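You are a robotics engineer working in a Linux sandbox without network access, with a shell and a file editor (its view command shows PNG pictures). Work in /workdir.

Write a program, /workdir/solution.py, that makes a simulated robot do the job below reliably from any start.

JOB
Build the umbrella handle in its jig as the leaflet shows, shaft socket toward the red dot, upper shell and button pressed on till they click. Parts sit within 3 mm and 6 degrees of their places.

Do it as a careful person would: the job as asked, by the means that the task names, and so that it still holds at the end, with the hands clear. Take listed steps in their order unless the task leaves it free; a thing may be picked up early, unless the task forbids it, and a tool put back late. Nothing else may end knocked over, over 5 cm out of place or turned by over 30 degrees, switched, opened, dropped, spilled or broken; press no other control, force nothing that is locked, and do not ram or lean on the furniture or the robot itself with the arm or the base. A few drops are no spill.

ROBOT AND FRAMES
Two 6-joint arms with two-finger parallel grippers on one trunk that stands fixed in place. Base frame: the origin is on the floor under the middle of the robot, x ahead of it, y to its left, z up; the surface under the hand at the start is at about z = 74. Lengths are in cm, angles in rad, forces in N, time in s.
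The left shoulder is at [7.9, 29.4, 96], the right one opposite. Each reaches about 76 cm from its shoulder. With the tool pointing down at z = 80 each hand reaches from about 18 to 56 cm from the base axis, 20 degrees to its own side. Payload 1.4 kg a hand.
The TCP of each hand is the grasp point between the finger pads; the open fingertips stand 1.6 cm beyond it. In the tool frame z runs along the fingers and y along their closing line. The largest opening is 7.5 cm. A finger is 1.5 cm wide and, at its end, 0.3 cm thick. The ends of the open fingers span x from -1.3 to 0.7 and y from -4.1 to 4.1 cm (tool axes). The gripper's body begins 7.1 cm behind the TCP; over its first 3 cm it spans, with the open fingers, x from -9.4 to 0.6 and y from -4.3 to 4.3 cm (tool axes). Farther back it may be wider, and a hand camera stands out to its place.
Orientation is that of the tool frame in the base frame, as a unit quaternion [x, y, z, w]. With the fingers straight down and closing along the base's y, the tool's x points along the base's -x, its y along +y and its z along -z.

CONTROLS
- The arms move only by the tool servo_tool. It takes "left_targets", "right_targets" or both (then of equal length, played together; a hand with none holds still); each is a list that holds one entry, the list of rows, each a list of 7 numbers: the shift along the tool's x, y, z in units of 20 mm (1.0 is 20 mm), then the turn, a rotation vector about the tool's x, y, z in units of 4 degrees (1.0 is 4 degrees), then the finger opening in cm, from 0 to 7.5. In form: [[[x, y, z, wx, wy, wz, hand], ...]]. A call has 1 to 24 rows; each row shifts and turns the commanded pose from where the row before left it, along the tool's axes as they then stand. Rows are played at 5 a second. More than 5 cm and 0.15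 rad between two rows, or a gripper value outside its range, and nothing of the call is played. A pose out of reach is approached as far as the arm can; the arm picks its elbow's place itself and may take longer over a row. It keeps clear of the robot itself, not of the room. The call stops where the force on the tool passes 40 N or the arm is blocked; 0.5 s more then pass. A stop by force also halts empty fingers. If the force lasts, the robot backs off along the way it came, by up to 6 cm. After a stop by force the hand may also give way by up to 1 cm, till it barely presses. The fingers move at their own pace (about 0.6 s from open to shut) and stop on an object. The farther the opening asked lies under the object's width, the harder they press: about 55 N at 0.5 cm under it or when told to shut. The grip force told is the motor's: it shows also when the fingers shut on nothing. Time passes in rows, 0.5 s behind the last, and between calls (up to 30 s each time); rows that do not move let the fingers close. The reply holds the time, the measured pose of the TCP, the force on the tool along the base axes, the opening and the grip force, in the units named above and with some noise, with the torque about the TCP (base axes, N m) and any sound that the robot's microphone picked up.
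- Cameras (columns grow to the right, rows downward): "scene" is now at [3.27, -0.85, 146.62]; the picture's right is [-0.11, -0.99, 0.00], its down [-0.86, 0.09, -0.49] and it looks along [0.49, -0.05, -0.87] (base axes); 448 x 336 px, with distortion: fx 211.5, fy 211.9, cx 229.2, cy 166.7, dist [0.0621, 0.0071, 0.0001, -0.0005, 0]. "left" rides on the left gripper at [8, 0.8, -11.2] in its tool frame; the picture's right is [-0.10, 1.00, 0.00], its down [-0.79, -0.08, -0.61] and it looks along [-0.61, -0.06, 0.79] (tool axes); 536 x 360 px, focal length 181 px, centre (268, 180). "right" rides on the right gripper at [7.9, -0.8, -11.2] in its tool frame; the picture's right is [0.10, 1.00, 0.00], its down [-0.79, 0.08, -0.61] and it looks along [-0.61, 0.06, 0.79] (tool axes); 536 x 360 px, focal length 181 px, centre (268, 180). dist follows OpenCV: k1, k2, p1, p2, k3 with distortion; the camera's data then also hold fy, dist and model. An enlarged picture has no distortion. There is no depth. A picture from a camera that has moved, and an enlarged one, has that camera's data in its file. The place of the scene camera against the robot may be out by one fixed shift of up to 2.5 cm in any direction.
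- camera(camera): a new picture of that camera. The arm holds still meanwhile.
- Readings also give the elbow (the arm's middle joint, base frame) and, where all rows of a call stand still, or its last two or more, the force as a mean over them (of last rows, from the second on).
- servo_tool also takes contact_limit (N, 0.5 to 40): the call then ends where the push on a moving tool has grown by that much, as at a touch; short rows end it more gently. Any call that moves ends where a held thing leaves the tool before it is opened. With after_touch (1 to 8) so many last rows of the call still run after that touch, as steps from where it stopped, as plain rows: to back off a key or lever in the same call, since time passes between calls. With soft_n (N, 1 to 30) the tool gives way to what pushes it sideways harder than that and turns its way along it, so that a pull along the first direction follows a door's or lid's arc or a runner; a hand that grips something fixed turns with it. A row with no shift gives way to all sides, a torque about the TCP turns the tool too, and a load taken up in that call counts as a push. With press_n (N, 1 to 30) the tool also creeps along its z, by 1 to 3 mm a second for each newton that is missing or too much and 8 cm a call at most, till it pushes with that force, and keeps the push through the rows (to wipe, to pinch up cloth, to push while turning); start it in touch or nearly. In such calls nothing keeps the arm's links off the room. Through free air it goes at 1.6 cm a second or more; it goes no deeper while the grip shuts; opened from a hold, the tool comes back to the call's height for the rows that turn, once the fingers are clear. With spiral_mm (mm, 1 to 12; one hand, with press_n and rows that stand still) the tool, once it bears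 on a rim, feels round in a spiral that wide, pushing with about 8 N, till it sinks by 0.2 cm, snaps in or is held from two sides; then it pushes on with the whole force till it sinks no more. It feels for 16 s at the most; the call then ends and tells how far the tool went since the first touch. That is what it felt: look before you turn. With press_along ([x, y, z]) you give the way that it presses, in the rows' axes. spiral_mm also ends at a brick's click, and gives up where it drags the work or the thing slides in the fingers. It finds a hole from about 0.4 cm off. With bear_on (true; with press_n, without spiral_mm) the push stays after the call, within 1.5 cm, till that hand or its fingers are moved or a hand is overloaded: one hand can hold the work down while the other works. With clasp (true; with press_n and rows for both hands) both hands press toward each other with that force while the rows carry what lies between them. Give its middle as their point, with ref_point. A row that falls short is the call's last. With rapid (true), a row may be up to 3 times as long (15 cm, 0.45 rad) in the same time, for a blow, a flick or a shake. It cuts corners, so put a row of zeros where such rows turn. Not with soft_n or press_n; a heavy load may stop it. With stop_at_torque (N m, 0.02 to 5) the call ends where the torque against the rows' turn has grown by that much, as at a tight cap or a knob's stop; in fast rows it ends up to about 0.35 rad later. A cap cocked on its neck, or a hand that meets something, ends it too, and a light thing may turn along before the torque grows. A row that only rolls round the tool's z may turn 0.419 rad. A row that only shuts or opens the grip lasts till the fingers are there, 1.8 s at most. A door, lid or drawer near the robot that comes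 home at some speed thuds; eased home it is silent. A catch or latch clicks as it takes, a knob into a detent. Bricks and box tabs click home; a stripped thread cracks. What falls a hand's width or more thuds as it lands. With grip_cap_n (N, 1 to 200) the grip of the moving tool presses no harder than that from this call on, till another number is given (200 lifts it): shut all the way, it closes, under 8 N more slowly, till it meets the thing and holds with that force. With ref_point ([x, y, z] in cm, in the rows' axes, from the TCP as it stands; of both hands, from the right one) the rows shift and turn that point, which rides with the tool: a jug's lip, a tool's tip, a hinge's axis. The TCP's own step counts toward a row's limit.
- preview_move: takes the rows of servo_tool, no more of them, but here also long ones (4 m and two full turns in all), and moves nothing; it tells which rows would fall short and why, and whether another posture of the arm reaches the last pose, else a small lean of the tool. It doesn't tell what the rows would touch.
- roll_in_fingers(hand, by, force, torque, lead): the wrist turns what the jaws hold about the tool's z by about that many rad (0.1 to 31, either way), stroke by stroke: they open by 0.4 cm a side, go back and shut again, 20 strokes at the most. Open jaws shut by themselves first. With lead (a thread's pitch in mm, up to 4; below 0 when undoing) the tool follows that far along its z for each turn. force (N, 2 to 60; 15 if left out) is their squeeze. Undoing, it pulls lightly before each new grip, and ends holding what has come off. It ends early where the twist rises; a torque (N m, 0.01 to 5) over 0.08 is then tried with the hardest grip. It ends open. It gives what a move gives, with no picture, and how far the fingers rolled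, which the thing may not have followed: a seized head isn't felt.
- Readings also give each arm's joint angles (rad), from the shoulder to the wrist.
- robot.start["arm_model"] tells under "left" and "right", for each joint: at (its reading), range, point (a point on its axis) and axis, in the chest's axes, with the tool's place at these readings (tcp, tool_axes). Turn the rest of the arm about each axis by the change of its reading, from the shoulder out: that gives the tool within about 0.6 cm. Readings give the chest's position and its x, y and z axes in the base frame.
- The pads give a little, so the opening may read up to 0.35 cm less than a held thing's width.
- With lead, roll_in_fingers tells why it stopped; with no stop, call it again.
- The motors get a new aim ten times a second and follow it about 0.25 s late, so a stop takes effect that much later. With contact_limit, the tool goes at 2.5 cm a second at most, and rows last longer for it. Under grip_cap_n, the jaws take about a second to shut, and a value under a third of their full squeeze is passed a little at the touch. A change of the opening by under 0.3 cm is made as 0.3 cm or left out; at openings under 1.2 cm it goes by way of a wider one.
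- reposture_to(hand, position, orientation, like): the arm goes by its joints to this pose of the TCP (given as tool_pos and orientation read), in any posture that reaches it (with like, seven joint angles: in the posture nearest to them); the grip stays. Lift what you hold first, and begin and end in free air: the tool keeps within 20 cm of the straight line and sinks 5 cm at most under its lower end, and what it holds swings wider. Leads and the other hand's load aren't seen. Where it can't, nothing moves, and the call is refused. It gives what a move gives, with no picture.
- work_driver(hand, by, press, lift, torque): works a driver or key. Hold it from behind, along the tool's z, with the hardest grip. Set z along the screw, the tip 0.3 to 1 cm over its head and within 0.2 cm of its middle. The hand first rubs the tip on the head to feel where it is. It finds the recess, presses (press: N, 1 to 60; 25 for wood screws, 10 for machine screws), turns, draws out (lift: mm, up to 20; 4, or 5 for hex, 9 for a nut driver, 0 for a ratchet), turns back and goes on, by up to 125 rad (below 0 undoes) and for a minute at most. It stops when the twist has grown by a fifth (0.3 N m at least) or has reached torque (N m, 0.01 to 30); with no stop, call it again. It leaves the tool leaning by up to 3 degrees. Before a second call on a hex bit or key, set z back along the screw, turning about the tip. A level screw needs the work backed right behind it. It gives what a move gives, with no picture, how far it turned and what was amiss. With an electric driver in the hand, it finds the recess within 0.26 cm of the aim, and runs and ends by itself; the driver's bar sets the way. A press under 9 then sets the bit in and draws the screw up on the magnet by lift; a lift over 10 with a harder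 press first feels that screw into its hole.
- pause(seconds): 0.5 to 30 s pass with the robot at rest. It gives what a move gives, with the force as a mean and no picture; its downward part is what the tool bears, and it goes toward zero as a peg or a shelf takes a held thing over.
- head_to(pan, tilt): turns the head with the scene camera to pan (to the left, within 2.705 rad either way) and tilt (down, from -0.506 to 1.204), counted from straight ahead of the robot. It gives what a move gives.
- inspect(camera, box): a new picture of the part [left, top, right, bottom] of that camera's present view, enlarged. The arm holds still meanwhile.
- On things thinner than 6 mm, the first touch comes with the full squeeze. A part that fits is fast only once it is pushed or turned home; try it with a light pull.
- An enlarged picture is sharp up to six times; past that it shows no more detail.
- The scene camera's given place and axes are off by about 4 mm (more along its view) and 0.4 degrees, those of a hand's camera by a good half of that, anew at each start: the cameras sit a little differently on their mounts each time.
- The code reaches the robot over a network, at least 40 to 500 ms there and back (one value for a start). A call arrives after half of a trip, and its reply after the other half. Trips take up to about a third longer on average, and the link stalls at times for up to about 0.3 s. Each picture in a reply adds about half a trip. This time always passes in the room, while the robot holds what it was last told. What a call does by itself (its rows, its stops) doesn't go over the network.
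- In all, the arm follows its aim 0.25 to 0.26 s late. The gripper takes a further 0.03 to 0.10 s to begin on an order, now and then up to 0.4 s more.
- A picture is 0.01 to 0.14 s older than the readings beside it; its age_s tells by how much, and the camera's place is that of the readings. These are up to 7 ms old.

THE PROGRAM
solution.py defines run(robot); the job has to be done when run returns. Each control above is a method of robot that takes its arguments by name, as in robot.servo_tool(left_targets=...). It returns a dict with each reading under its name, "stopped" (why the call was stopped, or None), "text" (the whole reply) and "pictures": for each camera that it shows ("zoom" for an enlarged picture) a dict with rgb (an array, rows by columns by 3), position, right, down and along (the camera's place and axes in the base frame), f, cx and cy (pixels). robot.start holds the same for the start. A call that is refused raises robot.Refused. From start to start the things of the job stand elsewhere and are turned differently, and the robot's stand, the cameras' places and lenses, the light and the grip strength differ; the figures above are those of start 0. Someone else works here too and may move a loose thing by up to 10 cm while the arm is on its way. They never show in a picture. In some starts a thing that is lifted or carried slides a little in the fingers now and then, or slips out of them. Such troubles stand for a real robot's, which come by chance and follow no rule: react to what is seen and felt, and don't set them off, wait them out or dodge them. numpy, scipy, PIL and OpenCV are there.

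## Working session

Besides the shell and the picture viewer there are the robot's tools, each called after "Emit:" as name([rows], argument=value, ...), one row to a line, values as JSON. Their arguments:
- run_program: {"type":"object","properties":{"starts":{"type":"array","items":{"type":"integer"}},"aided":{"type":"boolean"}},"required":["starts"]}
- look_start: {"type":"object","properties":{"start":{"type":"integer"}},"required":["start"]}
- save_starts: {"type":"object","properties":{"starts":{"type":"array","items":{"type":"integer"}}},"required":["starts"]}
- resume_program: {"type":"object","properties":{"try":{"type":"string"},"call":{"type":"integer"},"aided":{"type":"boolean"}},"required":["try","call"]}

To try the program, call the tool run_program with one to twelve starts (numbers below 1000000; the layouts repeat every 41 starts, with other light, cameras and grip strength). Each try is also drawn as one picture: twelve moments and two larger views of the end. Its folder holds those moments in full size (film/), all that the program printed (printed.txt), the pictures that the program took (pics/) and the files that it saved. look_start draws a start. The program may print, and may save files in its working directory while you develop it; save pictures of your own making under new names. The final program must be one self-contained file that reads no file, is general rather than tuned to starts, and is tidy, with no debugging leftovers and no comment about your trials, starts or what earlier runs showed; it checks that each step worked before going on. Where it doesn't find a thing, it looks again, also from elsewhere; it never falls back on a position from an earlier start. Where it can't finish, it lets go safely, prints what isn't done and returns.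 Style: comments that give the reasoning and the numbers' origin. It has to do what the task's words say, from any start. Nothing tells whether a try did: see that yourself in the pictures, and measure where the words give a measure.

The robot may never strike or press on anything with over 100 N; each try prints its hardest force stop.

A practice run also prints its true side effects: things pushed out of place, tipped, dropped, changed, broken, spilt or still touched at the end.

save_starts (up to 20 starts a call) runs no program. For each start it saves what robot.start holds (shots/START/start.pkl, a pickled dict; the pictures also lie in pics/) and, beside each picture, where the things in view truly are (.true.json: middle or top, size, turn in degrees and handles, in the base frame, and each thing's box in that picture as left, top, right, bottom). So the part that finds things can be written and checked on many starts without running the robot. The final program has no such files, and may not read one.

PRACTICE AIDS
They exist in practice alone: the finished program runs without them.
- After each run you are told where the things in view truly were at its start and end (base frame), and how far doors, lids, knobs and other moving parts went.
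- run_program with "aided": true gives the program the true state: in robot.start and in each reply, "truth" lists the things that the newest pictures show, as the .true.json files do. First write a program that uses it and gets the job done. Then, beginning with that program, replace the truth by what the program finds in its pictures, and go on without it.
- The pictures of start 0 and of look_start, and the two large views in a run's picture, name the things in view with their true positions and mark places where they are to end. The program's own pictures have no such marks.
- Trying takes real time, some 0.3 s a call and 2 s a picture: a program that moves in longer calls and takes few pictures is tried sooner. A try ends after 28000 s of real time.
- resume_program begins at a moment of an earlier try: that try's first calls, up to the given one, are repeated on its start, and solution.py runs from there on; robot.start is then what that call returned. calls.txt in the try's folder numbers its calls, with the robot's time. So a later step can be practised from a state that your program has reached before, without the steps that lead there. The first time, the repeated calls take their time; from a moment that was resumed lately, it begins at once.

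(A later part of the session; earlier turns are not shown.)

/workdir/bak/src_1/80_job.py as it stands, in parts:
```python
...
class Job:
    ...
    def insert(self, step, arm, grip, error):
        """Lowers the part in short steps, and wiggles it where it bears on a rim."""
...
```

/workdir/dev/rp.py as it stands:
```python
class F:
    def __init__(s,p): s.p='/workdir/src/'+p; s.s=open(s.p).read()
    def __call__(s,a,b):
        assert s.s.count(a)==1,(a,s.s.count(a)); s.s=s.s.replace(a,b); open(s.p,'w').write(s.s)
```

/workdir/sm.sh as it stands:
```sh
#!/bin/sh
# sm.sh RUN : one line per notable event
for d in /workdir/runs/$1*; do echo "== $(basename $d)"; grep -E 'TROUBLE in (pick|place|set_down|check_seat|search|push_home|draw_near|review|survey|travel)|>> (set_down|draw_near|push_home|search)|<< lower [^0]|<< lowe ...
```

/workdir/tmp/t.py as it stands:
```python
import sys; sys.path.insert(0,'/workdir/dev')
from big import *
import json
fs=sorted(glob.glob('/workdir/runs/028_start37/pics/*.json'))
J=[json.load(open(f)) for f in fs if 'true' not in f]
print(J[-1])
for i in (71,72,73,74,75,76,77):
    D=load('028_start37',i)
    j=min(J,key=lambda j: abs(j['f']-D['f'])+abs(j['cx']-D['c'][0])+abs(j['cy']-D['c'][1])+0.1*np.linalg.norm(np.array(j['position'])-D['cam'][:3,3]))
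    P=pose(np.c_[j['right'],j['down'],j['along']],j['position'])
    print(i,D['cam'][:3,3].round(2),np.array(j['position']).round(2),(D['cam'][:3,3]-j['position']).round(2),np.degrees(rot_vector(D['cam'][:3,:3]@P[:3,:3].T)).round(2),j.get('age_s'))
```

```bash
cd /workdir; awk '/^\[ 31[0-9] /,/^\[ 33[6-9] /' runs/048_start217/log.txt | grep -E 'gl|lower|sweep|watch rel' | sed -E 's/dq \[[^]]*\]//; s/  */ /g' | cut -c1-200 | head -50; echo ....; awk '/^\[ 40[0-9] /,/^\[ 41[4-9] /' runs/048_start217/log.txt | grep -E 'gl|lower|sweep|watch rel' | sed -E 's/dq \[[^]]*\]//; s/  */ /g' | cut -c1-200 | head -30; echo ...; awk '/^\[ 58[0-9] /,/^\[ 60[6-9] /' runs/048_start217/log.txt | grep -E 'gl|lower|sweep|watch rel|misfit' | sed -E 's/dq \[[^]]*\]//; s/  */ /g' | cut -c1-200 | head -30
```

```text
[ 310 533.3] #169 left lower shell ok sup 0.86 col 0.69 share 0.50 chi 0.1 d 17 off [0.014 0.004 0.007] [0. 0. 0.] 
[ 310 533.3] watch rel [-0.164 -0.045 1.151] [-0.2 0.6 0.1]
[ 311 535.3] gl l [44.32 7.86 78.99] r-a [0.16 0.2 0.15] F [1.6, -0.58, 0.03] gap 1.33 rel [-0.034 0.054 1.1 ] [0. 0.2 0.1]
[ 312 535.3] #171 left lower shell ok sup 0.89 col 0.70 share 0.50 chi 0.1 d 17 off [-0.001 0.019 0.005] [ 0. -0. 0.] 
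[ 312 535.3] watch rel [-0.042 0.038 1.101] [0. 0.3 0.1]
[ 313 537.4] gl l [44.35 7.78 78.92] r-a [0.23 0.15 0.3 ] F [0.98, 0.11, 1.48] gap 1.33 rel [0.037 0.089 1.035] [0.3 0.2 0.2]
[ 314 537.4] #173 left lower shell ok sup 0.87 col 0.70 share 0.51 chi 0.5 d 17 off [ 0.024 -0.038 -0.003] [-0. 0. -0.] 
[ 314 537.4] watch rel [0.005 0.126 1.043] [0.3 0.3 0.2]
[ 315 539.5] gl l [44.38 7.76 78.91] r-a [0.29 0.12 0.51] F [1.93, -0.24, 3.12] gap 1.33 rel [0.042 0.117 1.036] [0.3 0.3 0.2]
[ 316 539.5] #175 left lower shell ok sup 0.87 col 0.70 share 0.51 chi 0.3 d 17 off [ 0.029 -0.012 -0.001] [ 0. -0. -0.] 
[ 316 539.5] watch rel [0.007 0.129 1.04 ] [0.3 0.4 0.2]
[ 317 541.5] gl l [44.41 7.77 78.89] r-a [0.39 0.1 0.71] F [1.84, -0.08, 4.52] gap 1.33 rel [0.028 0.151 1.024] [0.4 0.3 0.2]
[ 318 541.5] #177 left lower shell ok sup 0.88 col 0.70 share 0.51 chi 0.3 d 17 off [ 0.007 0.017 -0.012] [ 0. -0. 0.] 
[ 318 541.5] watch rel [0.016 0.136 1.04 ] [0.3 0.3 0.1]
[ 319 543.5] gl l [44.42 7.74 78.9 ] r-a [0.49 0.05 0.92] F [1.69, -0.01, 6.32] gap 1.33 rel [0.054 0.157 1.032] [0.4 0.3 0.1]
[ 320 543.5] #179 left lower shell ok sup 0.87 col 0.70 share 0.51 chi 0.4 d 17 off [ 0.028 0.009 -0.008] [ 0. -0. -0.] 
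[ 320 543.5] watch rel [0.022 0.149 1.043] [0.3 0.5 0.1]
[ 321 545.4] gl l [44.41 7.75 78.89] r-a [0.57 0.03 1.13] F [1.17, -0.16, 6.37] gap 1.33 rel [0.043 0.163 1.04 ] [0.7 0.2 0.1]
[ 322 545.4] #181 left lower shell ok sup 0.86 col 0.68 share 0.51 chi 0.3 d 17 off [ 0.014 0.007 -0.014] [ 0. 0. -0.1] 
[ 322 545.4] watch rel [0.025 0.157 1.057] [0.7 0.2 0.2]
[ 322 545.4] << lower 0.81
[ 324 555.5] sweep True -0.54
[ 325 556.8] gl l [44.13 7.81 78.23] r-a [0.23 0.15 0.39] F [-1.27, 1.26, 1.62] gap 1.33 rel [-0.02 -0.116 0.374] [0.4 0.2 0.2]
[ 326 558.1] gl l [44.17 7.82 78.22] r-a [0.19 0.18 0.56] F [-2.31, 1.08, 1.91] gap 1.33 rel [-0.035 -0.079 0.364] [0.3 0.3 0.1]
[ 327 559.5] gl l [44.26 7.77 78.24] r-a [0.22 0.15 0.75] F [-2.59, 1.5, 1.95] gap 1.33 rel [0.024 0.008 0.394] [0.3 0.2 0.1]
[ 328 560.8] gl l [44.27 7.79 78.22] r-a [0.23 0.16 0.93] F [-2.78, 0.75, 3.32] gap 1.33 rel [0.001 0.02 0.375] [0.2 0.2 0.2]
[ 329 562.1] gl l [44.27 7.76 78.22] r-a [0.23 0.12 1.1 ] F [-2.2, 1.3, 3.96] gap 1.33 rel [0.04 0.012 0.367] [0.3 0.1 0.1]
[ 330 563.4] gl l [44.27 7.74 78.22] r-a [0.23 0.09 1.27] F [-0.4, 0.61, 4.1] gap 1.33 rel [0.056 0.013 0.368] [0.4 0.1 0.1]
[ 330 563.4] << lower 0.12
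[ 331 563.4] #183 left lower shell ok sup 0.86 col 0.64 share 0.45 chi 0.8 d 16 off [0.025 0.046 0.016] [ 0.1 -0. -0.2] 
[ 331 563.4] watch rel [ 0.029 -0.033 0.361] [ 0.2 -0.1 0.2]
[ 332 565.4] gl l [44.3 7.83 78.4 ] r-a [-0.1 0.17 -0.2 ] F None gap 1.33 rel [-0.037 0.034 0.561] [0.1 0.1 0.3]
[ 333 567.6] gl l [44.29 7.89 80.12] r-a [-0.12 0.25 -0.43] F [-0.03, 0.0, -0.86] gap 1.33 rel [-0.106 0.003 2.273] [-0.2 0.3 0.3]
[ 335 567.6] #186 left lower shell ok sup 0.89 col 0.77 share 0.61 chi 1.3 d 17 off [-0.095 0.028 0.053] [0. 0. 0.2] 
[ 335 567.6] watch rel [-0.023 -0.022 2.225] [-0.4 0.2 -0. ]
[ 336 570.7] gl l [44.32 7.93 79.73] r-a [0.05 0.13 0.09] F [0.54, -0.34, 0.38] gap 1.33 rel [-0.125 0.054 1.894] [-0.1 0. 0. ]
....
[ 400 637.8] gl l [44.26 7.93 79.11] r-a [0.17 0.25 0.2 ] F [-2.07, 1.26, 0.1] gap 1.33 rel [-0.138 0.009 1.323] [-0. 0.4 0.4]
[ 401 637.8] #244 left lower shell ok sup 0.87 col 0.69 share 0.51 chi 0.8 d 17 off [ 0.044 -0.039 -0.007] [-0. -0. -0.] 
[ 401 637.8] watch rel [-0.183 0.048 1.326] [0.1 0.5 0.4]
[ 402 639.8] gl l [44.34 7.95 78.96] r-a [0.25 0.28 0.26] F [-0.61, 0.47, 0.69] gap 1.33 rel [-0.163 0.096 1.171] [-0. 0.4 0.3]
[ 403 639.8] #246 left lower shell ok sup 0.87 col 0.68 share 0.48 chi 0.7 d 17 off [-0.027 0.035 -0.01 ] [0. 0. 0.] 
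[ 403 639.8] watch rel [-0.136 0.062 1.183] [-0. 0.4 0.3]
[ 404 641.9] gl l [44.26 7.88 78.79] r-a [0.22 0.26 0.3 ] F [-0.93, 0.74, 0.16] gap 1.33 rel [-0.087 -0.002 1.007] [-0.3 0.3 0.2]
[ 405 641.9] #248 left lower shell ok sup 0.88 col 0.70 share 0.50 chi 0.7 d 17 off [ 0.004 -0.043 0.004] [-0. 0. -0.] 
[ 405 641.9] watch rel [-0.092 0.04 1.004] [-0.2 0.4 0.3]
[ 406 643.9] gl l [44.32 7.87 78.65] r-a [0.28 0.24 0.38] F [-0.28, 0.27, 0.98] gap 1.33 rel [-0.077 0.077 0.867] [-0. 0.4 0.4]
[ 407 645.2] gl l [44.31 7.88 78.49] r-a [0.31 0.24 0.43] F [0.25, -0.19, 0.55] gap 1.33 rel [-0.091 0.067 0.701] [-0. 0.3 0.3]
[ 408 646.5] gl l [44.28 7.84 78.19] r-a [0.32 0.19 0.43] F [-1.22, 0.85, 1.26] gap 1.33 rel [-0.045 0.039 0.404] [-0. 0.3 0.3]
[ 409 647.8] gl l [44.27 7.82 78.17] r-a [0.33 0.14 0.61] F [0.38, -0.11, 2.61] gap 1.33 rel [-0.027 0.033 0.388] [0.1 0.3 0.3]
[ 410 649.2] gl l [44.29 7.84 78.15] r-a [0.36 0.11 0.78] F [0.66, -0.08, 4.15] gap 1.33 rel [-0.043 0.053 0.37 ] [0.1 0.3 0.3]
[ 411 650.5] gl l [44.29 7.85 78.15] r-a [0.38 0.09 0.95] F [0.89, -0.51, 4.71] gap 1.33 rel [-0.058 0.059 0.363] [0.2 0.2 0.3]
[ 412 651.8] gl l [44.32 7.89 78.16] r-a [0.44 0.1 1.12] F [0.04, 0.27, 5.64] gap 1.33 rel [-0.094 0.089 0.375] [0.3 0.2 0.3]
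[ 412 651.8] << lower 0.13
[ 413 651.8] #250 left lower shell ok sup 0.84 col 0.65 share 0.43 chi 0.6 d 16 off [-0.03 0.078 -0.022] [ 0.1 -0. 0. ] 
[ 413 651.8] watch rel [-0.062 0.01 0.405] [0.1 0.1 0.1]
[ 414 653.8] gl l [44.34 7.96 78.46] r-a [-0.09 0.2 -0.12] F None gap 1.33 rel [-0.163 0.088 0.684] [-0. 0.3 0.2]
...
[ 580 872.7] #367 left lower shell ok sup 0.95 col 0.95 share 0.40 chi 0.2 d 18 off [-0.008 0.001 0.003] [ 0. -0. -0.1] 
[ 580 872.7] watch rel [-0.063 0.178 1.906] [ 0.2 -0.2 0.2]
[ 581 874.7] gl l [44.2 7.51 79.76] r-a [0.35 0.33 0.37] F [0.73, 0.15, 0.24] gap 1.36 rel [-0.031 0.006 1.725] [ 0.2 -0.2 0.3]
[ 582 874.7] #369 left lower shell ok sup 0.96 col 0.94 share 0.40 chi 0.1 d 18 off [ 0.006 -0.015 0.006] [-0.1 -0. 0. ] 
[ 582 874.7] watch rel [-0.035 0.018 1.722] [ 0.2 -0.2 0.3]
[ 583 876.6] gl l [44.12 7.49 79.38] r-a [0.27 0.35 0.22] F [-1.61, 0.65, 0.74] gap 1.36 rel [-0.027 -0.092 1.348] [-0.2 -0.1 -0.1]
[ 584 876.6] #371 left lower shell ok sup 0.96 col 0.94 share 0.39 chi 0.4 d 18 off [ 0.03 -0.016 0.011] [ 0. -0. -0.1] 
[ 584 876.6] watch rel [-0.054 -0.076 1.339] [-0.2 -0.1 0. ]
[ 585 878.5] gl l [44.13 7.52 79.36] r-a [0.23 0.39 0.21] F [-0.43, 0.29, 0.41] gap 1.36 rel [-0.051 -0.081 1.328] [-0.2 -0.1 0. ]
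[ 586 878.5] #373 left lower shell ok sup 0.96 col 0.94 share 0.40 chi 0.1 d 18 off [-0.001 -0.002 -0.003] [-0. -0. -0.] 
[ 586 878.5] watch rel [-0.048 -0.079 1.331] [-0.2 -0.1 -0. ]
[ 587 880.5] gl l [44.14 7.52 79.32] r-a [0.2 0.43 0.17] F [-1.6, 0.65, 0.23] gap 1.36 rel [-0.048 -0.077 1.289] [-0.3 -0.1 -0. ]
[ 588 880.5] #375 left lower shell ok sup 0.97 col 0.95 share 0.40 chi 0.1 d 18 off [-0.007 -0. -0.001] [-0. 0. -0.] 
[ 588 880.5] watch rel [-0.041 -0.077 1.293] [-0.2 -0.1 -0. ]
[ 589 882.4] gl l [44.13 7.5 79.32] r-a [0.16 0.45 0.17] F [-0.86, 0.61, 0.22] gap 1.36 rel [-0.029 -0.081 1.292] [-0.2 -0.1 -0. ]
[ 590 882.4] #377 left lower shell ok sup 0.94 col 0.94 share 0.39 chi 0.0 d 18 off [ 0.005 -0.006 0.001] [-0. 0. -0.] 
[ 590 882.4] watch rel [-0.033 -0.076 1.294] [-0.2 -0. 0. ]
[ 591 884.3] gl l [44.35 7.37 79.14] r-a [0.35 0.34 0.21] F [0.33, 0.07, 0.04] gap 1.36 rel [0.108 0.159 1.112] [ 0.4 -0.1 0.1]
[ 592 884.3] #379 left lower shell ok sup 0.93 col 0.94 share 0.37 chi 0.3 d 18 off [-0.013 -0.026 -0. ] [-0. 0. 0.] 
[ 592 884.3] watch rel [0.121 0.183 1.108] [ 0.4 -0.2 0.1]
[ 593 886.2] gl l [44.24 7.42 79.09] r-a [0.32 0.34 0.16] F [-1.36, 0.76, 0.56] gap 1.36 rel [0.052 0.033 1.056] [-0. -0.1 0. ]
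[ 594 886.2] #381 left lower shell ok sup 0.95 col 0.95 share 0.37 chi 0.2 d 18 off [-0.003 0.021 0.003] [ 0. -0. -0.] 
[ 594 886.2] watch rel [0.056 0.015 1.049] [ 0. -0. 0.1]
[ 595 888.1] gl l [44.26 7.42 79.05] r-a [0.37 0.32 0.34] F [0.57, 0.29, 1.11] gap 1.36 rel [0.046 0.057 1.008] [ 0.2 -0. 0.2]
[ 596 888.1] #383 left lower shell ok sup 0.94 col 0.95 share 0.38 chi 0.3 d 18 off [-0.029 0.011 -0.009] [-0. 0. 0.] 
[ 596 888.1] watch rel [0.073 0.045 1.016] [ 0.2 -0.1 0.1]
[ 597 889.9] gl l [44.15 7.42 78.8 ] r-a [0.31 0.32 0.3 ] F [-0.91, 0.55, 0.86] gap 1.36 rel [ 0.036 -0.053 0.754] [0.1 0.1 0.1]
[ 598 891.2] gl l [44.18 7.44 78.62] r-a [0.31 0.32 0.34] F [0.14, 0.16, 0.63] gap 1.36 rel [ 0.017 -0.023 0.575] [ 0.1 -0. 0.2]
[ 599 892.5] gl l [44.18 7.45 78.29] r-a [0.3 0.32 0.32] F [-1.0, 0.32, 1.01] gap 1.36 rel [ 0.007 -0.019 0.254] [ 0. -0.1 0.1]
[ 599 892.5] << lower 0.0
```

```bash
cd /workdir; python - <<'E'
import sys; sys.path.insert(0,'dev')
from rp import F
r=F('80_job.py')
r("""            # Snaps hold a part up by under 0.3 cm. If it is held up a little each time, that is the fingers on a rib.
            caught = lift + left > 0.3 and (step.one_rim or tries < 2)
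            return left * (caught or left > 0.25)
""","""            if step.one_rim:
                # Well below that rim, only the fingers can be touching.
                return left * (lift + left > step.entry - 0.5)
            # Snaps hold a part up by under 0.3 cm. If it is held up a little each time, that is the fingers on a rib.
            return left * (left > 0.25 or (lift + left > 0.3 and tries < 2))
""")
E
./sm.sh 048_start215; sed -n '/^class TableView/,$p' src/40_vision.py
```

```text
== 048_start215
45 |0|;90 lower 0.66;92 sweep False 0.01
97 |1|
149 |2|;158 pick the strap eye is not where it was;163 search strap eye;184 set_down strap eye left;200 lower 0.23
252 |3|
300 |4|;314 pick the fingers are held up over the spring;357 lower 0.44
389 |5|;405 set_down catch left;418 lower 0.39
475 |6|;492 pick the upper shell is not where it was;497 search upper shell;516 pick the fingers are held up over the upper shell;535 pick the upper shell is not where it was;541 search upper shell;589 lower 0.13;596 snap@10N
602 |7|;648 snap@10N;
class TableView:
    """A picture laid out on a grid over the table; camera is its pose in the base frame."""

    CELL = 0.2
    GRID = np.dstack(np.meshgrid(np.arange(10, 90, CELL), np.arange(-80, 80, CELL), indexing='ij'))

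    def __init__(self, picture, camera, level):
        self.picture, self.camera, self.level = picture, camera, level
        self.bare = self.lay_out(picture.likeness(BARE), 0)

    @classmethod
    def lookup(cls, chart, points):
        cells = np.round((points[:, :2] - cls.GRID[0, 0]) / cls.CELL).astype(int)
        return chart[tuple(np.clip(cells, 0, np.array(chart.shape) - 1).T)]

    def lay_out(self, image, height):
        """What the image shows over each cell at this height above the table."""
        points = np.dstack([self.GRID, np.full(self.GRID.shape[:2], self.level + height)])
        pixels = self.picture.project(apply(inverse(self.camera), points))
        return sample(image, pixels) * self.picture.holds(pixels)

    @classmethod
    def distance_to(cls, shape, where):
        """For each cell, how far it is from the ground that a shape covers."""
        cells = np.int32((apply(where, shape.corners)[:, 1::-1] - cls.GRID[0, 0, ::-1]) / cls.CELL)
        outside = cv2.fillConvexPoly(np.ones(cls.GRID.shape[:2], np.uint8), cv2.convexHull(cells), 0)
        return cv2.distanceTransform(outside, cv2.DIST_L2, 5) * cls.CELL

    def hidden_by(self, shape, where):
        """For each cell, whether a shape stands between it and the camera."""
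        back, cells = inverse(where), self.GRID.reshape(-1, 2)
        eye = apply(back, self.camera[:3, 3])
        hits = shape.first_hit(eye, apply(back, np.c_[cells, np.full(len(cells), self.level)]) - eye)
        return hits.reshape(self.bare.shape) < 1

    def blobs(self, part, allowed, on_table, count):
        """Places where a patch has the part's colour and size, and on the table has bare top round it."""
        like = self.lay_out(self.picture.likeness(part.colour), part.high[2] * 0.6)
        size = part.radius / self.CELL
        merit = (blur(like, 0.4 * size) - blur(like, size)) * allowed
        if on_table:
            merit *= blur(self.bare, size + 4)
        places = []
        while len(places) < count and merit.max() > 0.005:
            places.append(self.GRID[np.unravel_index(merit.argmax(), merit.shape)])
            merit[np.linalg.norm(self.GRID - places[-1], axis=2) < 0.7 * part.radius + 0.5] = 0
        return places

    def search(self, part, rests, allowed, others):
        """The best match of the part in one of its resting poses: score, pose and which rest."""
        back = inverse(self.camera)
        places, best = self.blobs(part, allowed, True, 5), (0.0, None, None)
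        for rest in rests:
            tries = []
            turns = part.turns if rest[2, 2] > 0.9 else 1
            # Turned in steps that move the rim by about 4 pixels of the coarse view.
            count = int(28 * part.radius ** 0.5 / turns) if turns else 1
            for place, yaw in itertools.product(places, np.arange(count) * 2 * np.pi / count / max(turns, 1)):
                guess = back @ shift(*place, self.level) @ turn(z=yaw) @ rest
                small = coarse_view(self.picture, part, guess)
                tries.append(slide(small, part, guess, 0.4 + 0.3 * part.radius, others, True))
            starts = [where for _, where in sorted(tries, key=lambda entry: -entry[0])[:4]]
            for where in starts + [where @ part.twin for where in starts[:2] if part.turns == 1]:
                # The camera's distance from it may be out by 3 %; on the table it lies flat.
                sight = np.r_[unit(inverse(where)[:3, 3]), 0, 0, 0] * 0.03 * where[2, 3]
                upright = np.r_[0, 0, 0, (self.camera @ where)[2, :3]] * 0.2
                covariance = (np.diag(np.repeat([0.3, 0.02], 3)) ** 2
                              + np.outer(sight, sight) + np.outer(upright, upright))
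                fit = fit_part(self.picture, part, where, where, covariance, others)
                small = coarse_view(self.picture, part, where)
                score = slide(small, part, fit.pose, 0.05, others, True)[0] * fit.support
                if score > best[0]:
                    best = score, self.camera @ fit.pose, rest
        return best
```

```bash
cd /workdir; cat src/70_room.py | sed -n 1,300p
```

```text
# ----------------------------------------------------------------------------
# The room: where things are, what the cameras say of them, and safe ways
# ----------------------------------------------------------------------------

class Thing(Frame):
    """A part somewhere in the room; it counts once it has been seen."""

    def __init__(self, belief, part):
        super().__init__(belief)
        self.part, self.seen = part, False


def finger_points():
    """Points on a finger's skin, close together near the tip: x, y from the pad, z."""
    points = []
    for z in (1.6, 1.3, 1, 0.6, 0.1, -0.5, -1.1, -2, -3, -4, -5, -6.2):
        back = np.interp(-z, (-1.6, 2, 6.2), (-0.45, -4, -9.4))
        thick = np.interp(-z, (-1.6, 1.1, 6.5), (0.3, 0.77, 3.0))
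        points += itertools.product(np.linspace(0.6, back, 4 if z > 0 else 6), (0, thick), [z])
    return np.array(points)


FINGER_POINTS = finger_points()
# Balls (x, y, z, radius) round the gripper's rail and motor and the camera, with 0.5 cm to spare.
HAND_BALLS = np.array(
    [(x, y, -8.5, 2.3) for x in (-8, -4.4, -0.8) for y in (-3.3, 0, 3.3)]
    + [(-4.4, 0, -12, 3.8), (-4.4, 0, -16.5, 4), (2, 0, -12.5, 1.5), (5, 0, -12.5, 1.5), (8.7, 0, -12.1, 3)]
    # The camera's line of sight to the fingertips has to stay free, too.
    + [(8 * share, 0, 1.6 - 12.8 * share, 1.2 * share) for share in (0.55, 0.7, 0.85)])
# The parts boxes are the tallest loose things on the table.
CLUTTER_HEIGHT = 4.3
# Parts lie within a forearm of the jig, or are moved by 10 cm more; beyond that are other people's things.
WORKPLACE = 42
# The arms stand on a plinth; the robot's guard keeps the hands before or over this edge (x, z).
PLINTH = (17.4, 85.0)


class Room:
    def __init__(self, robot):
        self.robot, self.belief = robot, Belief()
        self.table = Frame(self.belief, None, shift(z=TABLE), (0, 0, 0.2, 0, 0, 0))
        self.arms = [Arm(robot, self.belief, side) for side in ('left', 'right')]
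        # The head's given place may be out by 2.5 cm, its axes by 0.4 degrees.
        self.head = Frame(self.belief, None, camera_pose(robot.start['pictures']['scene']))
        self.scene = Camera(self.head, np.eye(4), np.repeat([1.5, 0.008], 3), 'scene', robot.start)
        self.things = {part: Thing(self.belief, part)
                       for part in (JIG, LEAFLET, *(step.part for step in STEPS))}
        self.overview = self.free = self.inland = self.clutter = None

    def other(self, arm):
        return self.arms[arm is self.arms[0]]

    @property
    def level(self):
        return self.table.pose[2, 3]

    def seat_of(self, step):
        return self.things[step.base].pose @ step.seat

    # ---- Seeing

    def bodies(self, camera, skip=None):
        """All known shapes with their poses in a camera's axes."""
        found = [(thing.part.solid, thing.pose) for thing in self.things.values()
                 if thing.seen and thing is not skip]
        found += [(shape, arm.pose @ where) for arm in self.arms for shape, where in arm.fingers()]
        back = inverse(camera.pose)
        return [(shape, back @ where) for shape, where in found]

    def in_front(self, camera, thing, margin=1.0):
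        """The bodies that may hide some of thing from camera."""
        middle = apply(inverse(camera.pose) @ thing.pose, thing.part.middle)
        near = []
        for shape, where in self.bodies(camera, thing):
            centre = apply(where, shape.middle)
            nearest = np.clip(centre @ middle / (middle @ middle), 0, 1) * middle
            if np.linalg.norm(centre - nearest) < shape.radius + thing.part.radius + margin:
                near.append((shape, where))
        return near

    def snap(self, camera, points, margin):
        """A hand camera's enlarged picture of these points and margin cm round them."""
        box = camera.box(points, margin)
        if box is None:
            return None
        zoom = self.robot.inspect(camera=camera.name, box=box)['pictures']['zoom']
        return self.balanced(camera, Picture(zoom['rgb'], zoom['f'], (zoom['cx'], zoom['cy'])))

    def balanced(self, camera, raw):
        """A picture divided by the table's colour, which is taken from where it should show nothing else."""
        if self.free is None:
            return raw.divided_by(camera.table)
        pixels = np.mgrid[5:raw.size[0]:12, 5:raw.size[1]:12].reshape(2, -1).T
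        rays, eye = raw.rays(pixels), camera.pose
        places = apply(eye, rays * (TABLE - eye[2, 3]) / np.minimum(rays @ eye[2, :3], -0.01)[:, None])
        bare = TableView.lookup(self.free, places) > 0.7
        for shape, where in self.bodies(camera):
            back = inverse(where)
            bare &= np.isinf(shape.first_hit(back[:3, 3], rays @ back[:3, :3].T))
        if bare.sum() > 60:
            camera.table = commonest_colour(raw.colours[pixels[bare, 1], pixels[bare, 0]])
        return raw.divided_by(camera.table)

    def observe(self, camera, picture, thing, least=0.6):
        """Looks for thing where it is expected, and believes the fit if it is a good one."""
        if picture is None:
            return False
        expected, covariance = self.belief.expect(camera, thing)
        # A coil looks larger or smaller than its tube, so its size tells nothing of its distance.
        sight = np.r_[inverse(expected)[:3, 3] - thing.part.middle, 0, 0, 0] * 0.15 * (thing.part is SPRING)
        slack = np.outer(sight, sight)
        fit = search_near(picture, thing.part, expected, covariance, slack, self.in_front(camera, thing))
        off = between(expected, fit.pose)
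        # The edges have to make up for a colour that fades in the hand's shade, and for a small part's hidden share.
        least += max(0, 0.2 - fit.colour) + 2 * max(0, 0.3 - fit.share) * (thing.part not in (JIG, LOWER))
        # 40 is far more than chance gives to six errors, each in its standard deviations.
        likely = off @ np.linalg.solve(covariance + slack, off) < 40
        # With no trace of the colour, the edges are some other thing's.
        good = likely and fit.support >= least and fit.colour > 0.04
        if good:
            self.belief.accept(camera, thing, fit, slack)
        return good

    def look(self, camera, thing, least=0.6):
        """Takes a picture just large enough for thing, and observes it."""
        doubt = np.sqrt(np.linalg.eigvalsh(self.belief.expect(camera, thing)[1][:3, :3])[-1])
        picture = self.snap(camera, apply(thing.pose, thing.part.corners), 0.4 + 2.5 * doubt)
        return self.observe(camera, picture, thing, least)

    def is_reversed(self, camera, thing):
        """Whether a part that was just seen fits better end for end; it is then believed so."""
        part = thing.part
        if part.turns != 1:
            return False
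        picture = self.snap(camera, apply(thing.pose, np.vstack([part.corners, apply(part.twin, part.corners)])), 0.6)
        seen, others = inverse(camera.pose) @ thing.pose, self.in_front(camera, thing)
        straight, twin = (fit_part(picture, part, where, where, np.diag(np.repeat([0.2, 0.03], 3)) ** 2, others)
                          for where in (seen, seen @ part.twin))
        if twin.support > straight.support + 0.03:
            thing.turn_over(part.twin)
            return True
        return False

    def calibrate(self, arm):
        """Finds how the camera sits on the hand from the fingers' outline at three openings; true if they show."""
        views = []
        for opening in (1.5, 4.5, arm.OPEN):
            arm.grip(opening)
            tips = [(0, side * opening / 2, z) for side in (1, -1) for z in (1.6, -1.5)]
            picture = self.snap(arm.camera, apply(arm.pose, tips), 1.2)
            views += [(picture, shape, where, ()) for shape, where in arm.fingers()]
        expected, covariance = self.belief.expect(arm.camera, arm)
        fit = Fit(views, expected, expected, covariance, (30, 22, 15, 10, 6, 4, 3, 2))
        if fit.support > 0.7:
            self.belief.accept(arm.camera, arm, fit)
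        return fit.support > 0.7

    def lay_down(self, thing, where, doubt):
        """Believes that thing lies on the table about there, within doubt cm."""
        local = inverse(self.table.pose) @ where
        thing.seen = True
        thing.restart(self.table, local, np.zeros(6))
        self.let_slide(thing, doubt, doubt / thing.part.radius)

    def let_slide(self, thing, doubt, twist):
        """Allows that thing has moved on its level by about doubt cm and twist rad."""
        back = adjoint(pose(thing.pose[:3, :3].T))
        spread = back @ np.diag([doubt, doubt, 0.01, 0.003, 0.003, min(twist, 0.2)])
        self.belief.covariance[thing.slot, thing.slot] += spread @ spread.T

    def find(self, camera, picture, part, fallen=False, least=0.75):
        """Searches the table in a picture for part, where no other thing is known to be."""
        thing, jig, leaflet = self.things[part], self.things[JIG], self.things[LEAFLET]
        view = TableView(picture, camera.pose, self.level)
        rests = [shift(z=JIG_PLATE if part is JIG else 0)] + TUMBLED[part] * fallen
        allowed = np.full(view.bare.shape, True) if self.inland is None else (self.inland > -2) & (self.clutter > 0.5)
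        if part is not JIG:
            # The leaflet has pictures of all the parts on it.
            allowed &= np.linalg.norm(view.GRID - jig.pose[:2, 3], axis=2) < WORKPLACE
            allowed &= ~view.hidden_by(LEAFLET, leaflet.pose)
        for other in self.things.values():
            if other.seen and other is not thing:
                allowed &= view.distance_to(other.part, other.pose) > 0.3
        others = [body for body in self.bodies(camera, thing) if body[0] in FINGERS.values()]
        score, where, rest = view.search(part, rests, allowed, others * (camera is not self.scene))
        if score < least:
            return False
        # Its distance is better told by the table that it lies on than by its size.
        middle, eye = apply(where, part.middle), view.camera[:3, 3]
        height = view.level + apply(rest, part.middle)[2]
        middle = eye + (middle - eye) * (height - eye[2]) / (middle[2] - eye[2])
        level = turn(z=yaw_of(where @ inverse(rest))) @ rest
        self.lay_down(thing, shift(*(middle - level[:3, :3] @ part.middle)) @ pose(level[:3, :3]), 3.0)
        if part is JIG:
            thing.loosen((0, 0, 0.1, 0, 0, 0))
        expected, covariance = self.belief.expect(camera, thing)
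        self.belief.accept(camera, thing, fit_part(picture, part, inverse(view.camera) @ where,
                                                   expected, covariance))
        return True

    def find_on_jig(self, camera, picture, part):
        """Searches for a part that has fallen onto the jig or the shell, where it may lean any way."""
        if picture is None:
            return False
        thing, jig = self.things[part], self.things[JIG]
        # It lies about half way between the plate and the shell's rim.
        view = TableView(picture, camera.pose, jig.pose[2, 3] + 0.7)
        guesses = [inverse(view.camera) @ shift(*place, view.level) @ turn(z=yaw) @ rest
                   for place in view.blobs(part, view.distance_to(JIG, jig.pose) < 2, False, 3)
                   for yaw in np.arange(0, 2 * np.pi, 0.2) for rest in (resting(part), *TUMBLED[part])]
        score, where = search_leaning(picture, part, guesses, self.bodies(camera, thing)) if guesses else (0, None)
        if score < 0.65:
            return False
        thing.restart(jig, inverse(jig.pose) @ view.camera @ where, np.repeat([0.5, 0.1], 3))
        thing.seen = self.observe(camera, picture, thing)
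        return thing.seen

    def find_red_dot(self):
        """Makes sure that the jig's +x is the end with the red dot; its outline is much the same both ways."""
        jig, ways = self.things[JIG], (np.eye(4), turn(z=np.pi))
        spots = [apply(inverse(self.scene.pose) @ jig.pose @ way, [RED_DOT]) for way in ways]
        reds = [sample(self.overview.likeness(RED), self.overview.project(spot))[0] for spot in spots]
        jig.turn_over(ways[np.argmax(reds)])
        return max(reds) > 0.3

    def take_overview(self):
        """Stitches the table round where the head looks from twelve enlargements; returns it undivided."""
        corners = itertools.product((-105, -35, 35), (-92, -44, 4, 52))
        boxes = [np.tile(self.scene.centre + corner, 2) + (0, 0, 80, 60) for corner in corners]
        tiles = [self.robot.inspect(camera='scene', box=[int(v) for v in box])['pictures']['zoom']
                 for box in boxes]
        self.head.local = camera_pose(tiles[0])
        raw = Picture(*stitch(tiles))
        self.overview = self.balanced(self.scene, raw)
        return raw

    def find_jig(self, raw):
        """Searches an undivided overview for the jig, and learns the table's colour; true if it shows."""
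        u, v = raw.centre.astype(int)
        # Wall, leaflet or floor may fill more of the view than the table; round the jig there is no doubt.
        for colour in main_colours(raw.colours[v - 120:v + 200:4, u - 200:u + 250:4], 3):
            if self.find(self.scene, raw.divided_by(colour), JIG):
                ring = np.c_[circle(0, 0, 1, 300) * (13, 6.5), np.full(300, -JIG_PLATE)]
                pixels = raw.project(apply(inverse(self.scene.pose) @ self.things[JIG].pose, ring))
                self.scene.table = commonest_colour(sample(raw.colours, pixels))
                self.overview = raw.divided_by(self.scene.table)
                if self.find(self.scene, self.overview, JIG) and self.find_red_dot():
                    return True
        return False

    def find_leaflet(self):
        """Searches the overview behind the jig for the leaflet, which the arms have to keep off."""
        leaflet, jig = self.things[LEAFLET], self.things[JIG].pose
        self.lay_down(leaflet, jig @ turn(z=np.pi * (jig[0, 1] < 0)) @ shift(4, 10, -JIG_PLATE), 0)
        leaflet.loosen((4, 3, 0.7, 0.02, 0.01, 0.04))
        leaflet.seen = self.observe(self.scene, self.overview, leaflet)
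        return leaflet.seen

    def find_workplace(self):
        """Takes overviews till one shows jig and leaflet: where the head points, then to either side."""
        pan, tilt = self.robot.start['head pan, tilt']
        for aside in (0, 0.05, -0.1, 0.4, -0.4):
            if aside:
                self.robot.head_to(pan=pan + aside, tilt=tilt)
            if self.find_jig(self.take_overview()) and self.find_leaflet():
                return
        raise Lost('the jig with its red dot and the leaflet are not in sight')

    def chart(self):
        """Maps, in cm, how far each place is from what is not bare table, from its edge and from clutter."""
        view = TableView(self.overview, self.scene.pose, self.level)
        _, labels = cv2.connectedComponents(
            cv2.morphologyEx(np.uint8(view.bare > 0.7), cv2.MORPH_OPEN, np.ones((5, 5), np.uint8)))
        jig = view.distance_to(JIG, self.things[JIG].pose) < 4
        table = labels == np.bincount(labels[jig & (labels > 0)], minlength=2).argmax()
        # The parts, with their shadows, will not stay where they are.
        parts = [view.distance_to(step.part, self.things[step.part].pose) < 2
                 for step in STEPS if self.things[step.part].seen]
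        self.free = cv2.distanceTransform(np.uint8(np.any([table, *parts], 0)), cv2.DIST_L2, 5) * view.CELL
        top = cv2.fillConvexPoly(np.uint8(table), cv2.convexHull(cv2.findNonZero(np.uint8(table))), 1)
        self.inland = (cv2.distanceTransform(top, cv2.DIST_L2, 5)
                       - cv2.distanceTransform(1 - top, cv2.DIST_L2, 5)) * view.CELL
        # A box is coloured at its foot and its top; that takes off its slant in the picture.
        solid = [cv2.morphologyEx(np.uint8(view.lay_out(self.overview.colourful(), height) > 0.5),
                                  cv2.MORPH_CLOSE, np.ones((25, 25), np.uint8)) for height in (0.3, 3.8)]
        # Parts are too small or too low to leave 3 cm square of it.
        clutter = cv2.morphologyEx(solid[0] & solid[1] & ~table, cv2.MORPH_OPEN, np.ones((15, 15), np.uint8))
        for part in (LOWER, UPPER, LEAFLET):
            clutter &= view.distance_to(part, self.things[part].pose) > 2
        self.clutter = cv2.distanceTransform(1 - clutter, cv2.DIST_L2, 5) * view.CELL
        self.overview.cache.clear()

    # ---- Keeping clear

    def balls(self, arm, joints, openings, held=None):
        """Balls round an arm in each posture: centres and radii. held: (part, pose in hand)."""
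        tools, points, _ = arm.chain.forward(joints + arm.offsets())
        wide = np.broadcast_to(openings, len(joints))[:, None, None] * (0, 0.5, 0)
        local = [(FINGER_POINTS + wide) * (1, side, 1) for side in (1, -1)]
        local.append(np.broadcast_to(HAND_BALLS[:, :3], (len(joints), len(HAND_BALLS), 3)))
```

```bash
cd /workdir; awk '/^\[ 47[5-9] /,/^\[ 56[0-9] /' runs/048_start215/log.txt | grep -vE ' gl |travel' | sed -E 's/dq \[[^]]*\]//; s/  */ /g' | cut -c1-170 | head -90; ls runs/048_start215 runs/048_start215/pics | head -30
```

```text
[ 475 722.2] #240 left lower shell ok sup 0.90 col 0.83 share 0.57 chi 0.5 d 19 off [-0.056 0.085 0.024] [-0.1 0.2 -0.1] 
[ 475 722.2] watch rel [-0.031 -0.241 0.208] [-0.1 -0.6 0.2]
[ 475 722.2] >> shows_at_seat catch left
[ 475 722.2] #241 left catch ok sup 1.00 col 0.68 share 0.93 chi 0.8 d 18 off [-0.038 0.032 0.057] [ 0. -0.6 -1. ] 
[ 475 722.2] << shows_at_seat True
[ 475 722.2] misfit catch 0.25 [-0.034 0.031 0.051] [ 0. -0.7 -1. ]
[ 475 722.2] << check_seat True
[ 475 722.2] CHECKPOINT 6 475
[ 475 722.2] >> install upper shell
[ 475 722.2] misfit upper shell 68.0 [-16.493 -4.116 -2.343] [-0.3 0. 52.4]
[ 475 722.2] >> review 
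[ 477 728.4] grip 7.5 gap 7.46 moved [-0.14 0.06 -0.03]
[ 477 728.4] >> check_seat lower shell left
[ 478 728.4] #242 left jig ok sup 0.94 col 0.82 share 0.66 chi 1.0 d 17 off [ 0.063 -0.1 0.105] [ 0. -0.1 -0.1] 
[ 479 728.4] #243 left jig ok sup 0.97 col 0.65 share 0.47 chi 2.7 d 17 off [-0.023 0.015 0.014] [ 0. -0. 0.] 
[ 479 728.4] watch rel [-0.14 0.029 0.033] [ 0.3 0. -0.1]
[ 479 728.4] >> shows_at_seat lower shell left
[ 479 728.4] #244 left lower shell ok sup 0.92 col 0.90 share 0.71 chi 1.5 d 17 off [-0.087 0.039 0.025] [ 0.3 -0.5 0.1] 
[ 479 728.4] << shows_at_seat True
[ 479 728.4] misfit lower shell 0.4 [-0.084 0.039 0.023] [ 0.3 -0.5 0.1]
[ 479 728.4] << check_seat True
[ 479 728.4] >> check_seat shaft socket left
[ 480 728.4] #245 left jig ok sup 0.93 col 0.83 share 0.65 chi 0.1 d 17 off [-0.003 -0.001 0.004] [0. 0. 0.] 
[ 481 728.4] #246 left lower shell ok sup 0.90 col 0.88 share 0.72 chi 0.3 d 17 off [-0.002 0.002 0. ] [-0. 0.1 0. ] 
[ 481 728.4] watch rel [ 0.065 0.005 -0.006] [-0.7 0.1 -0.2]
[ 481 728.4] >> shows_at_seat shaft socket left
[ 481 728.4] #247 left shaft socket ok sup 0.95 col 0.62 share 0.86 chi 0.6 d 19 off [ 0.023 -0.038 0.079] [0.3 0.5 0.1] 
[ 481 728.4] << shows_at_seat True
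[ 481 728.4] misfit shaft socket 0.25 [ 0.023 -0.037 0.076] [0.3 0.5 0.1]
[ 481 728.4] << check_seat True
[ 481 728.4] >> check_seat strap eye left
[ 482 728.4] #248 left jig ok sup 0.94 col 0.83 share 0.65 chi 0.1 d 17 off [-0.003 -0. 0.005] [0. 0. 0.] 
[ 483 728.4] #249 left lower shell ok sup 0.91 col 0.89 share 0.71 chi 0.0 d 17 off [-0.001 0.001 -0. ] [0. 0. 0.] 
[ 483 728.4] watch rel [ 0.008 -0.025 0.029] [-0.3 0.5 0. ]
[ 483 728.4] >> shows_at_seat strap eye left
[ 483 728.4] #250 left strap eye ok sup 0.96 col 0.63 share 0.97 chi 2.2 d 13 off [0.106 0.038 0.034] [ 0.6 -0.2 0.8] 
[ 483 728.4] << shows_at_seat True
[ 483 728.4] misfit strap eye 0.43 [0.105 0.037 0.038] [ 0.6 -0.2 0.8]
[ 483 728.4] << check_seat True
[ 483 728.4] >> check_seat lock block left
[ 484 728.4] #251 left jig ok sup 0.94 col 0.83 share 0.64 chi 0.1 d 17 off [-0.003 -0. 0.003] [0. 0. 0.] 
[ 485 728.4] #252 left lower shell ok sup 0.92 col 0.89 share 0.72 chi 0.1 d 17 off [-0. 0.001 0. ] [0. 0. 0.] 
[ 485 728.4] watch rel [ 0.031 -0.002 0.045] [ 0.8 -2.7 -179.9]
[ 485 728.4] >> shows_at_seat lock block left
[ 485 728.4] #253 left lock block ok sup 0.98 col 0.77 share 0.66 chi 0.6 d 15 off [-0.05 0.031 0.027] [-0.1 0.3 0.1] 
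[ 485 728.4] << shows_at_seat True
[ 485 728.4] misfit lock block 0.22 [ 0.05 -0.031 0.028] [ 0.4 0.2 -179.9]
[ 485 728.4] << check_seat True
[ 485 728.4] >> check_seat catch left
[ 486 728.4] #254 left jig ok sup 0.94 col 0.83 share 0.64 chi 0.0 d 17 off [-0.003 -0. 0.003] [ 0. -0. -0.] 
[ 487 728.4] #255 left lower shell ok sup 0.92 col 0.88 share 0.72 chi 0.1 d 17 off [-0. 0.001 -0. ] [-0. 0. 0.] 
[ 487 728.4] watch rel [-0.034 0.031 0.051] [ 0. -0.7 -1. ]
[ 487 728.4] >> shows_at_seat catch left
[ 487 728.4] #256 left catch ok sup 0.99 col 0.71 share 0.88 chi 0.5 d 16 off [-0.017 0.026 0.058] [-0.2 -0.3 -1. ] 
[ 487 728.4] << shows_at_seat True
[ 487 728.4] misfit catch 0.21 [-0.017 0.026 0.058] [-0.2 -0.3 -1. ]
[ 487 728.4] << check_seat True
[ 487 728.4] >> plan upper shell
[ 487 728.4] >> pick upper shell left w3.8 grip pitch 10 cost 0.0
[ 490 741.0] grip 5.2 gap 5.15 moved [-0.15 -0.07 0.07]
[ 491 741.0] #257 left upper shell BAD sup 0.12 col 0.04 share 1.00 chi 7.3 d 19 off [0.422 0.572 0.071] [ 0.1 -0.2 0.8] 
[ 492 741.0] #258 left upper shell BAD sup 0.09 col 0.04 share 1.00 chi 6.3 d 19 off [0.613 0.599 0.316] [-0.4 -0.1 -0.4] 
[ 492 741.0] << TROUBLE in pick the upper shell is not where it was
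[ 492 741.0] >> recover upper shell
[ 494 744.8] >> recheck_arms 
[ 494 744.8] >> misses_jig left
[ 496 750.4] grip 7.5 gap 7.49 moved [-0.13 0.07 0.06]
[ 497 750.4] #259 left jig ok sup 0.97 col 0.89 share 0.67 chi 0.3 d 23 off [0.019 0.017 0.054] [-0. -0.1 0.1] 
[ 497 750.4] << misses_jig False
[ 497 750.4] >> search upper shell
[ 497 750.4] >> scan upper shell
[ 499 756.4] >> find left upper shell
[ 499 756.4] << find True
[ 499 756.4] >> confirm upper shell
[ 502 773.0] #260 left upper shell ok sup 0.77 col 0.50 share 1.00 chi 6.4 d 16 off [-0.39 0.173 0.515] [ 0.1 0.3 -0.5] 
[ 502 773.0] << confirm True
[ 502 773.0] << scan True
[ 502 773.0] << search True
[ 502 773.0] misfit upper shell 54.77 [ -3.476 -13.232 -0.455] [ 97.1 -151.1 0.8]
[ 502 773.0] >> plan upper shell
[ 502 773.0] >> pick upper shell left w3.8 LOOSE pitch -131 cost 21.2
[ 506 796.5] grip 5.2 gap 5.22 moved [-0.18 0.07 0.09]
[ 507 796.5] #261 left upper shell ok sup 0.74 col 0.35 share 1.00 chi 1.2 d 22 off [-0.26 -0.077 -0.089] [-0.5 -0.2 0.1] 
[ 507 796.5] >> is_reversed left upper shell
[ 508 796.5] way upper shell 0.76
[ 508 796.5] way upper shell 0.77
[ 508 796.5] << is_reversed False
[ 510 799.3] #262 left upper shell ok sup 0.69 col 0.21 share 1.00 chi 0.9 d 20 off [-0.02 0.07 0.032] [ 0.1 0. -0.1] 
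[ 512 801.5] #263 left upper shell ok sup 0.59 col 0.26 share 1.00 chi 17.6 d 18 off [0.196 0.218 0.401] [-0.6 0.3 0.1] 
[ 514 803.0] #264 left upper shell ok sup 0.59 col 0.32 share 1.00 chi 3.1 d 18 off [0.035 0.01 0.096] [-0.1 0.1 0.1] 
runs/048_start215:
calls.txt
ck_0_45.pkl
ck_1_97.pkl
ck_2_149.pkl
ck_3_252.pkl
ck_4_300.pkl
ck_5_389.pkl
ck_6_475.pkl
ck_7_602.pkl
film
film.png
log.txt
ov
pics
printed.txt
solution.py

runs/048_start215/pics:
000_left.json
000_left.png
000_right.json
000_right.png
000_scene.json
000_scene.png
002_zoom.json
002_zoom.png
004_zoom.json
004_zoom.png
007_zoom.json
```

```bash
cd /workdir; rm -f tmp/a.png; cd dev; python big.py 048_start215 260,261,262,263 2 0.9 2>&1 | tail -3; cd ..; awk '/^\[ 51[4-9] /,/^\[ 56[0-9] /' runs/048_start215/log.txt | grep -vE ' gl |travel' | sed -E 's/dq \[[^]]*\]//; s/  */ /g' | cut -c1-150 | head -60; grep -n "499" runs/048_start215/calls.txt | head -3; ls runs/048_start215/pics | grep -E '^(49|50|54)'
```

```text
[ 514 803.0] #264 left upper shell ok sup 0.59 col 0.32 share 1.00 chi 3.1 d 18 off [0.035 0.01 0.096] [-0.1 0.1 0.1] 
[ 516 804.6] #265 left upper shell ok sup 0.59 col 0.39 share 1.00 chi 3.4 d 18 off [ 0.069 -0.022 0.081] [-0.1 0.1 0.1] 
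[ 516 804.6] << TROUBLE in pick the fingers are held up over the upper shell
[ 516 804.6] >> recover upper shell
[ 518 808.1] >> recheck_arms 
[ 518 808.1] >> misses_jig left
[ 521 817.0] grip 7.5 gap 7.49 moved [-0.05 -0.04 0.1 ]
[ 522 817.0] #266 left jig ok sup 0.96 col 0.84 share 0.80 chi 2.6 d 22 off [0.038 0.312 0.199] [ 0.2 -0.3 0.4] 
[ 522 817.0] << misses_jig False
[ 522 817.0] >> plan upper shell
[ 522 817.0] >> pick upper shell right w3.8 LOOSE pitch -130 cost 22.4
[ 528 848.2] grip 5.2 gap 5.25 moved [ 0.05 -0.04 0.02]
[ 529 848.2] #267 right upper shell ok sup 0.67 col 0.30 share 1.00 chi 3.4 d 21 off [-0.304 0.269 0.288] [ 0.1 0.1 -0. ] 
[ 529 848.2] >> is_reversed right upper shell
[ 530 848.2] way upper shell 0.66
[ 530 848.2] way upper shell 0.65
[ 530 848.2] << is_reversed False
[ 532 851.0] #268 right upper shell ok sup 0.70 col 0.24 share 1.00 chi 1.9 d 19 off [-0.086 -0.127 0.009] [-0. -0.1 0.2] 
[ 534 853.2] #269 right upper shell BAD sup 0.33 col 0.35 share 1.00 chi 15.3 d 17 off [ 0.32 -0.164 0.442] [ 0.4 0.6 -0.1] 
[ 535 853.2] #270 right upper shell BAD sup 0.59 col 0.20 share 1.00 chi 5.5 d 18 off [0.037 0.102 0.345] [ 0. 5.2 -2.1] 
[ 535 853.2] << TROUBLE in pick the upper shell is not where it was
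[ 535 853.2] >> recover upper shell
[ 537 856.7] >> recheck_arms 
[ 537 856.7] >> misses_jig right
[ 540 865.8] grip 7.5 gap 7.46 moved [-0.07 0.09 0.04]
[ 541 865.8] #271 right jig ok sup 0.94 col 0.89 share 0.67 chi 0.4 d 22 off [0.005 0.006 0.102] [0.1 0.1 0. ] 
[ 541 865.8] << misses_jig False
[ 541 865.8] >> search upper shell
[ 541 865.8] >> scan upper shell
[ 544 877.3] >> find right upper shell
[ 544 877.3] << find True
[ 544 877.3] >> confirm upper shell
[ 551 909.7] #272 left upper shell ok sup 0.93 col 0.65 share 1.00 chi 1.0 d 18 off [0.124 0.001 0.193] [1.1 0.3 0.4] 
[ 551 909.7] << confirm True
[ 551 909.7] << scan True
[ 551 909.7] << search True
[ 551 909.7] misfit upper shell 55.0 [ -3.612 -13.272 -2.162] [ 0.3 -0.8 -114.1]
[ 551 909.7] >> plan upper shell
[ 551 909.7] >> pick upper shell left w3.8 grip pitch 5 cost 3.6
[ 553 916.4] grip 5.2 gap 5.18 moved [-0.25 0.11 0.02]
[ 554 916.4] #273 left upper shell ok sup 0.93 col 0.63 share 1.00 chi 0.2 d 18 off [-0.068 -0.039 0.044] [-0.1 -0.1 -0.1] 
[ 554 916.4] >> is_reversed left upper shell
[ 555 916.4] way upper shell 0.89
[ 555 916.4] way upper shell 0.78
[ 555 916.4] << is_reversed False
[ 557 919.2] #274 left upper shell ok sup 0.94 col 0.58 share 1.00 chi 1.6 d 17 off [-0.1 -0.045 -0.019] [-0. 0. 0.1] 
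[ 559 921.4] #275 left upper shell ok sup 0.88 col 0.55 share 1.00 chi 0.3 d 16 off [0.03 0.027 0.021] [ 0.1 0. -0. ] 
499:499 756.4 s inspect
491_zoom.json
491_zoom.png
492_zoom.json
492_zoom.png
493_zoom.json
493_zoom.png
495_zoom.json
495_zoom.png
497_zoom.json
497_zoom.png
499_zoom.json
499_zoom.png
501_zoom.json
501_zoom.png
503_zoom.json
503_zoom.png
505_zoom.json
505_zoom.png
507_zoom.json
507_zoom.png
542_zoom.json
542_zoom.png
545_zoom.json
545_zoom.png
548_zoom.json
548_zoom.png
```

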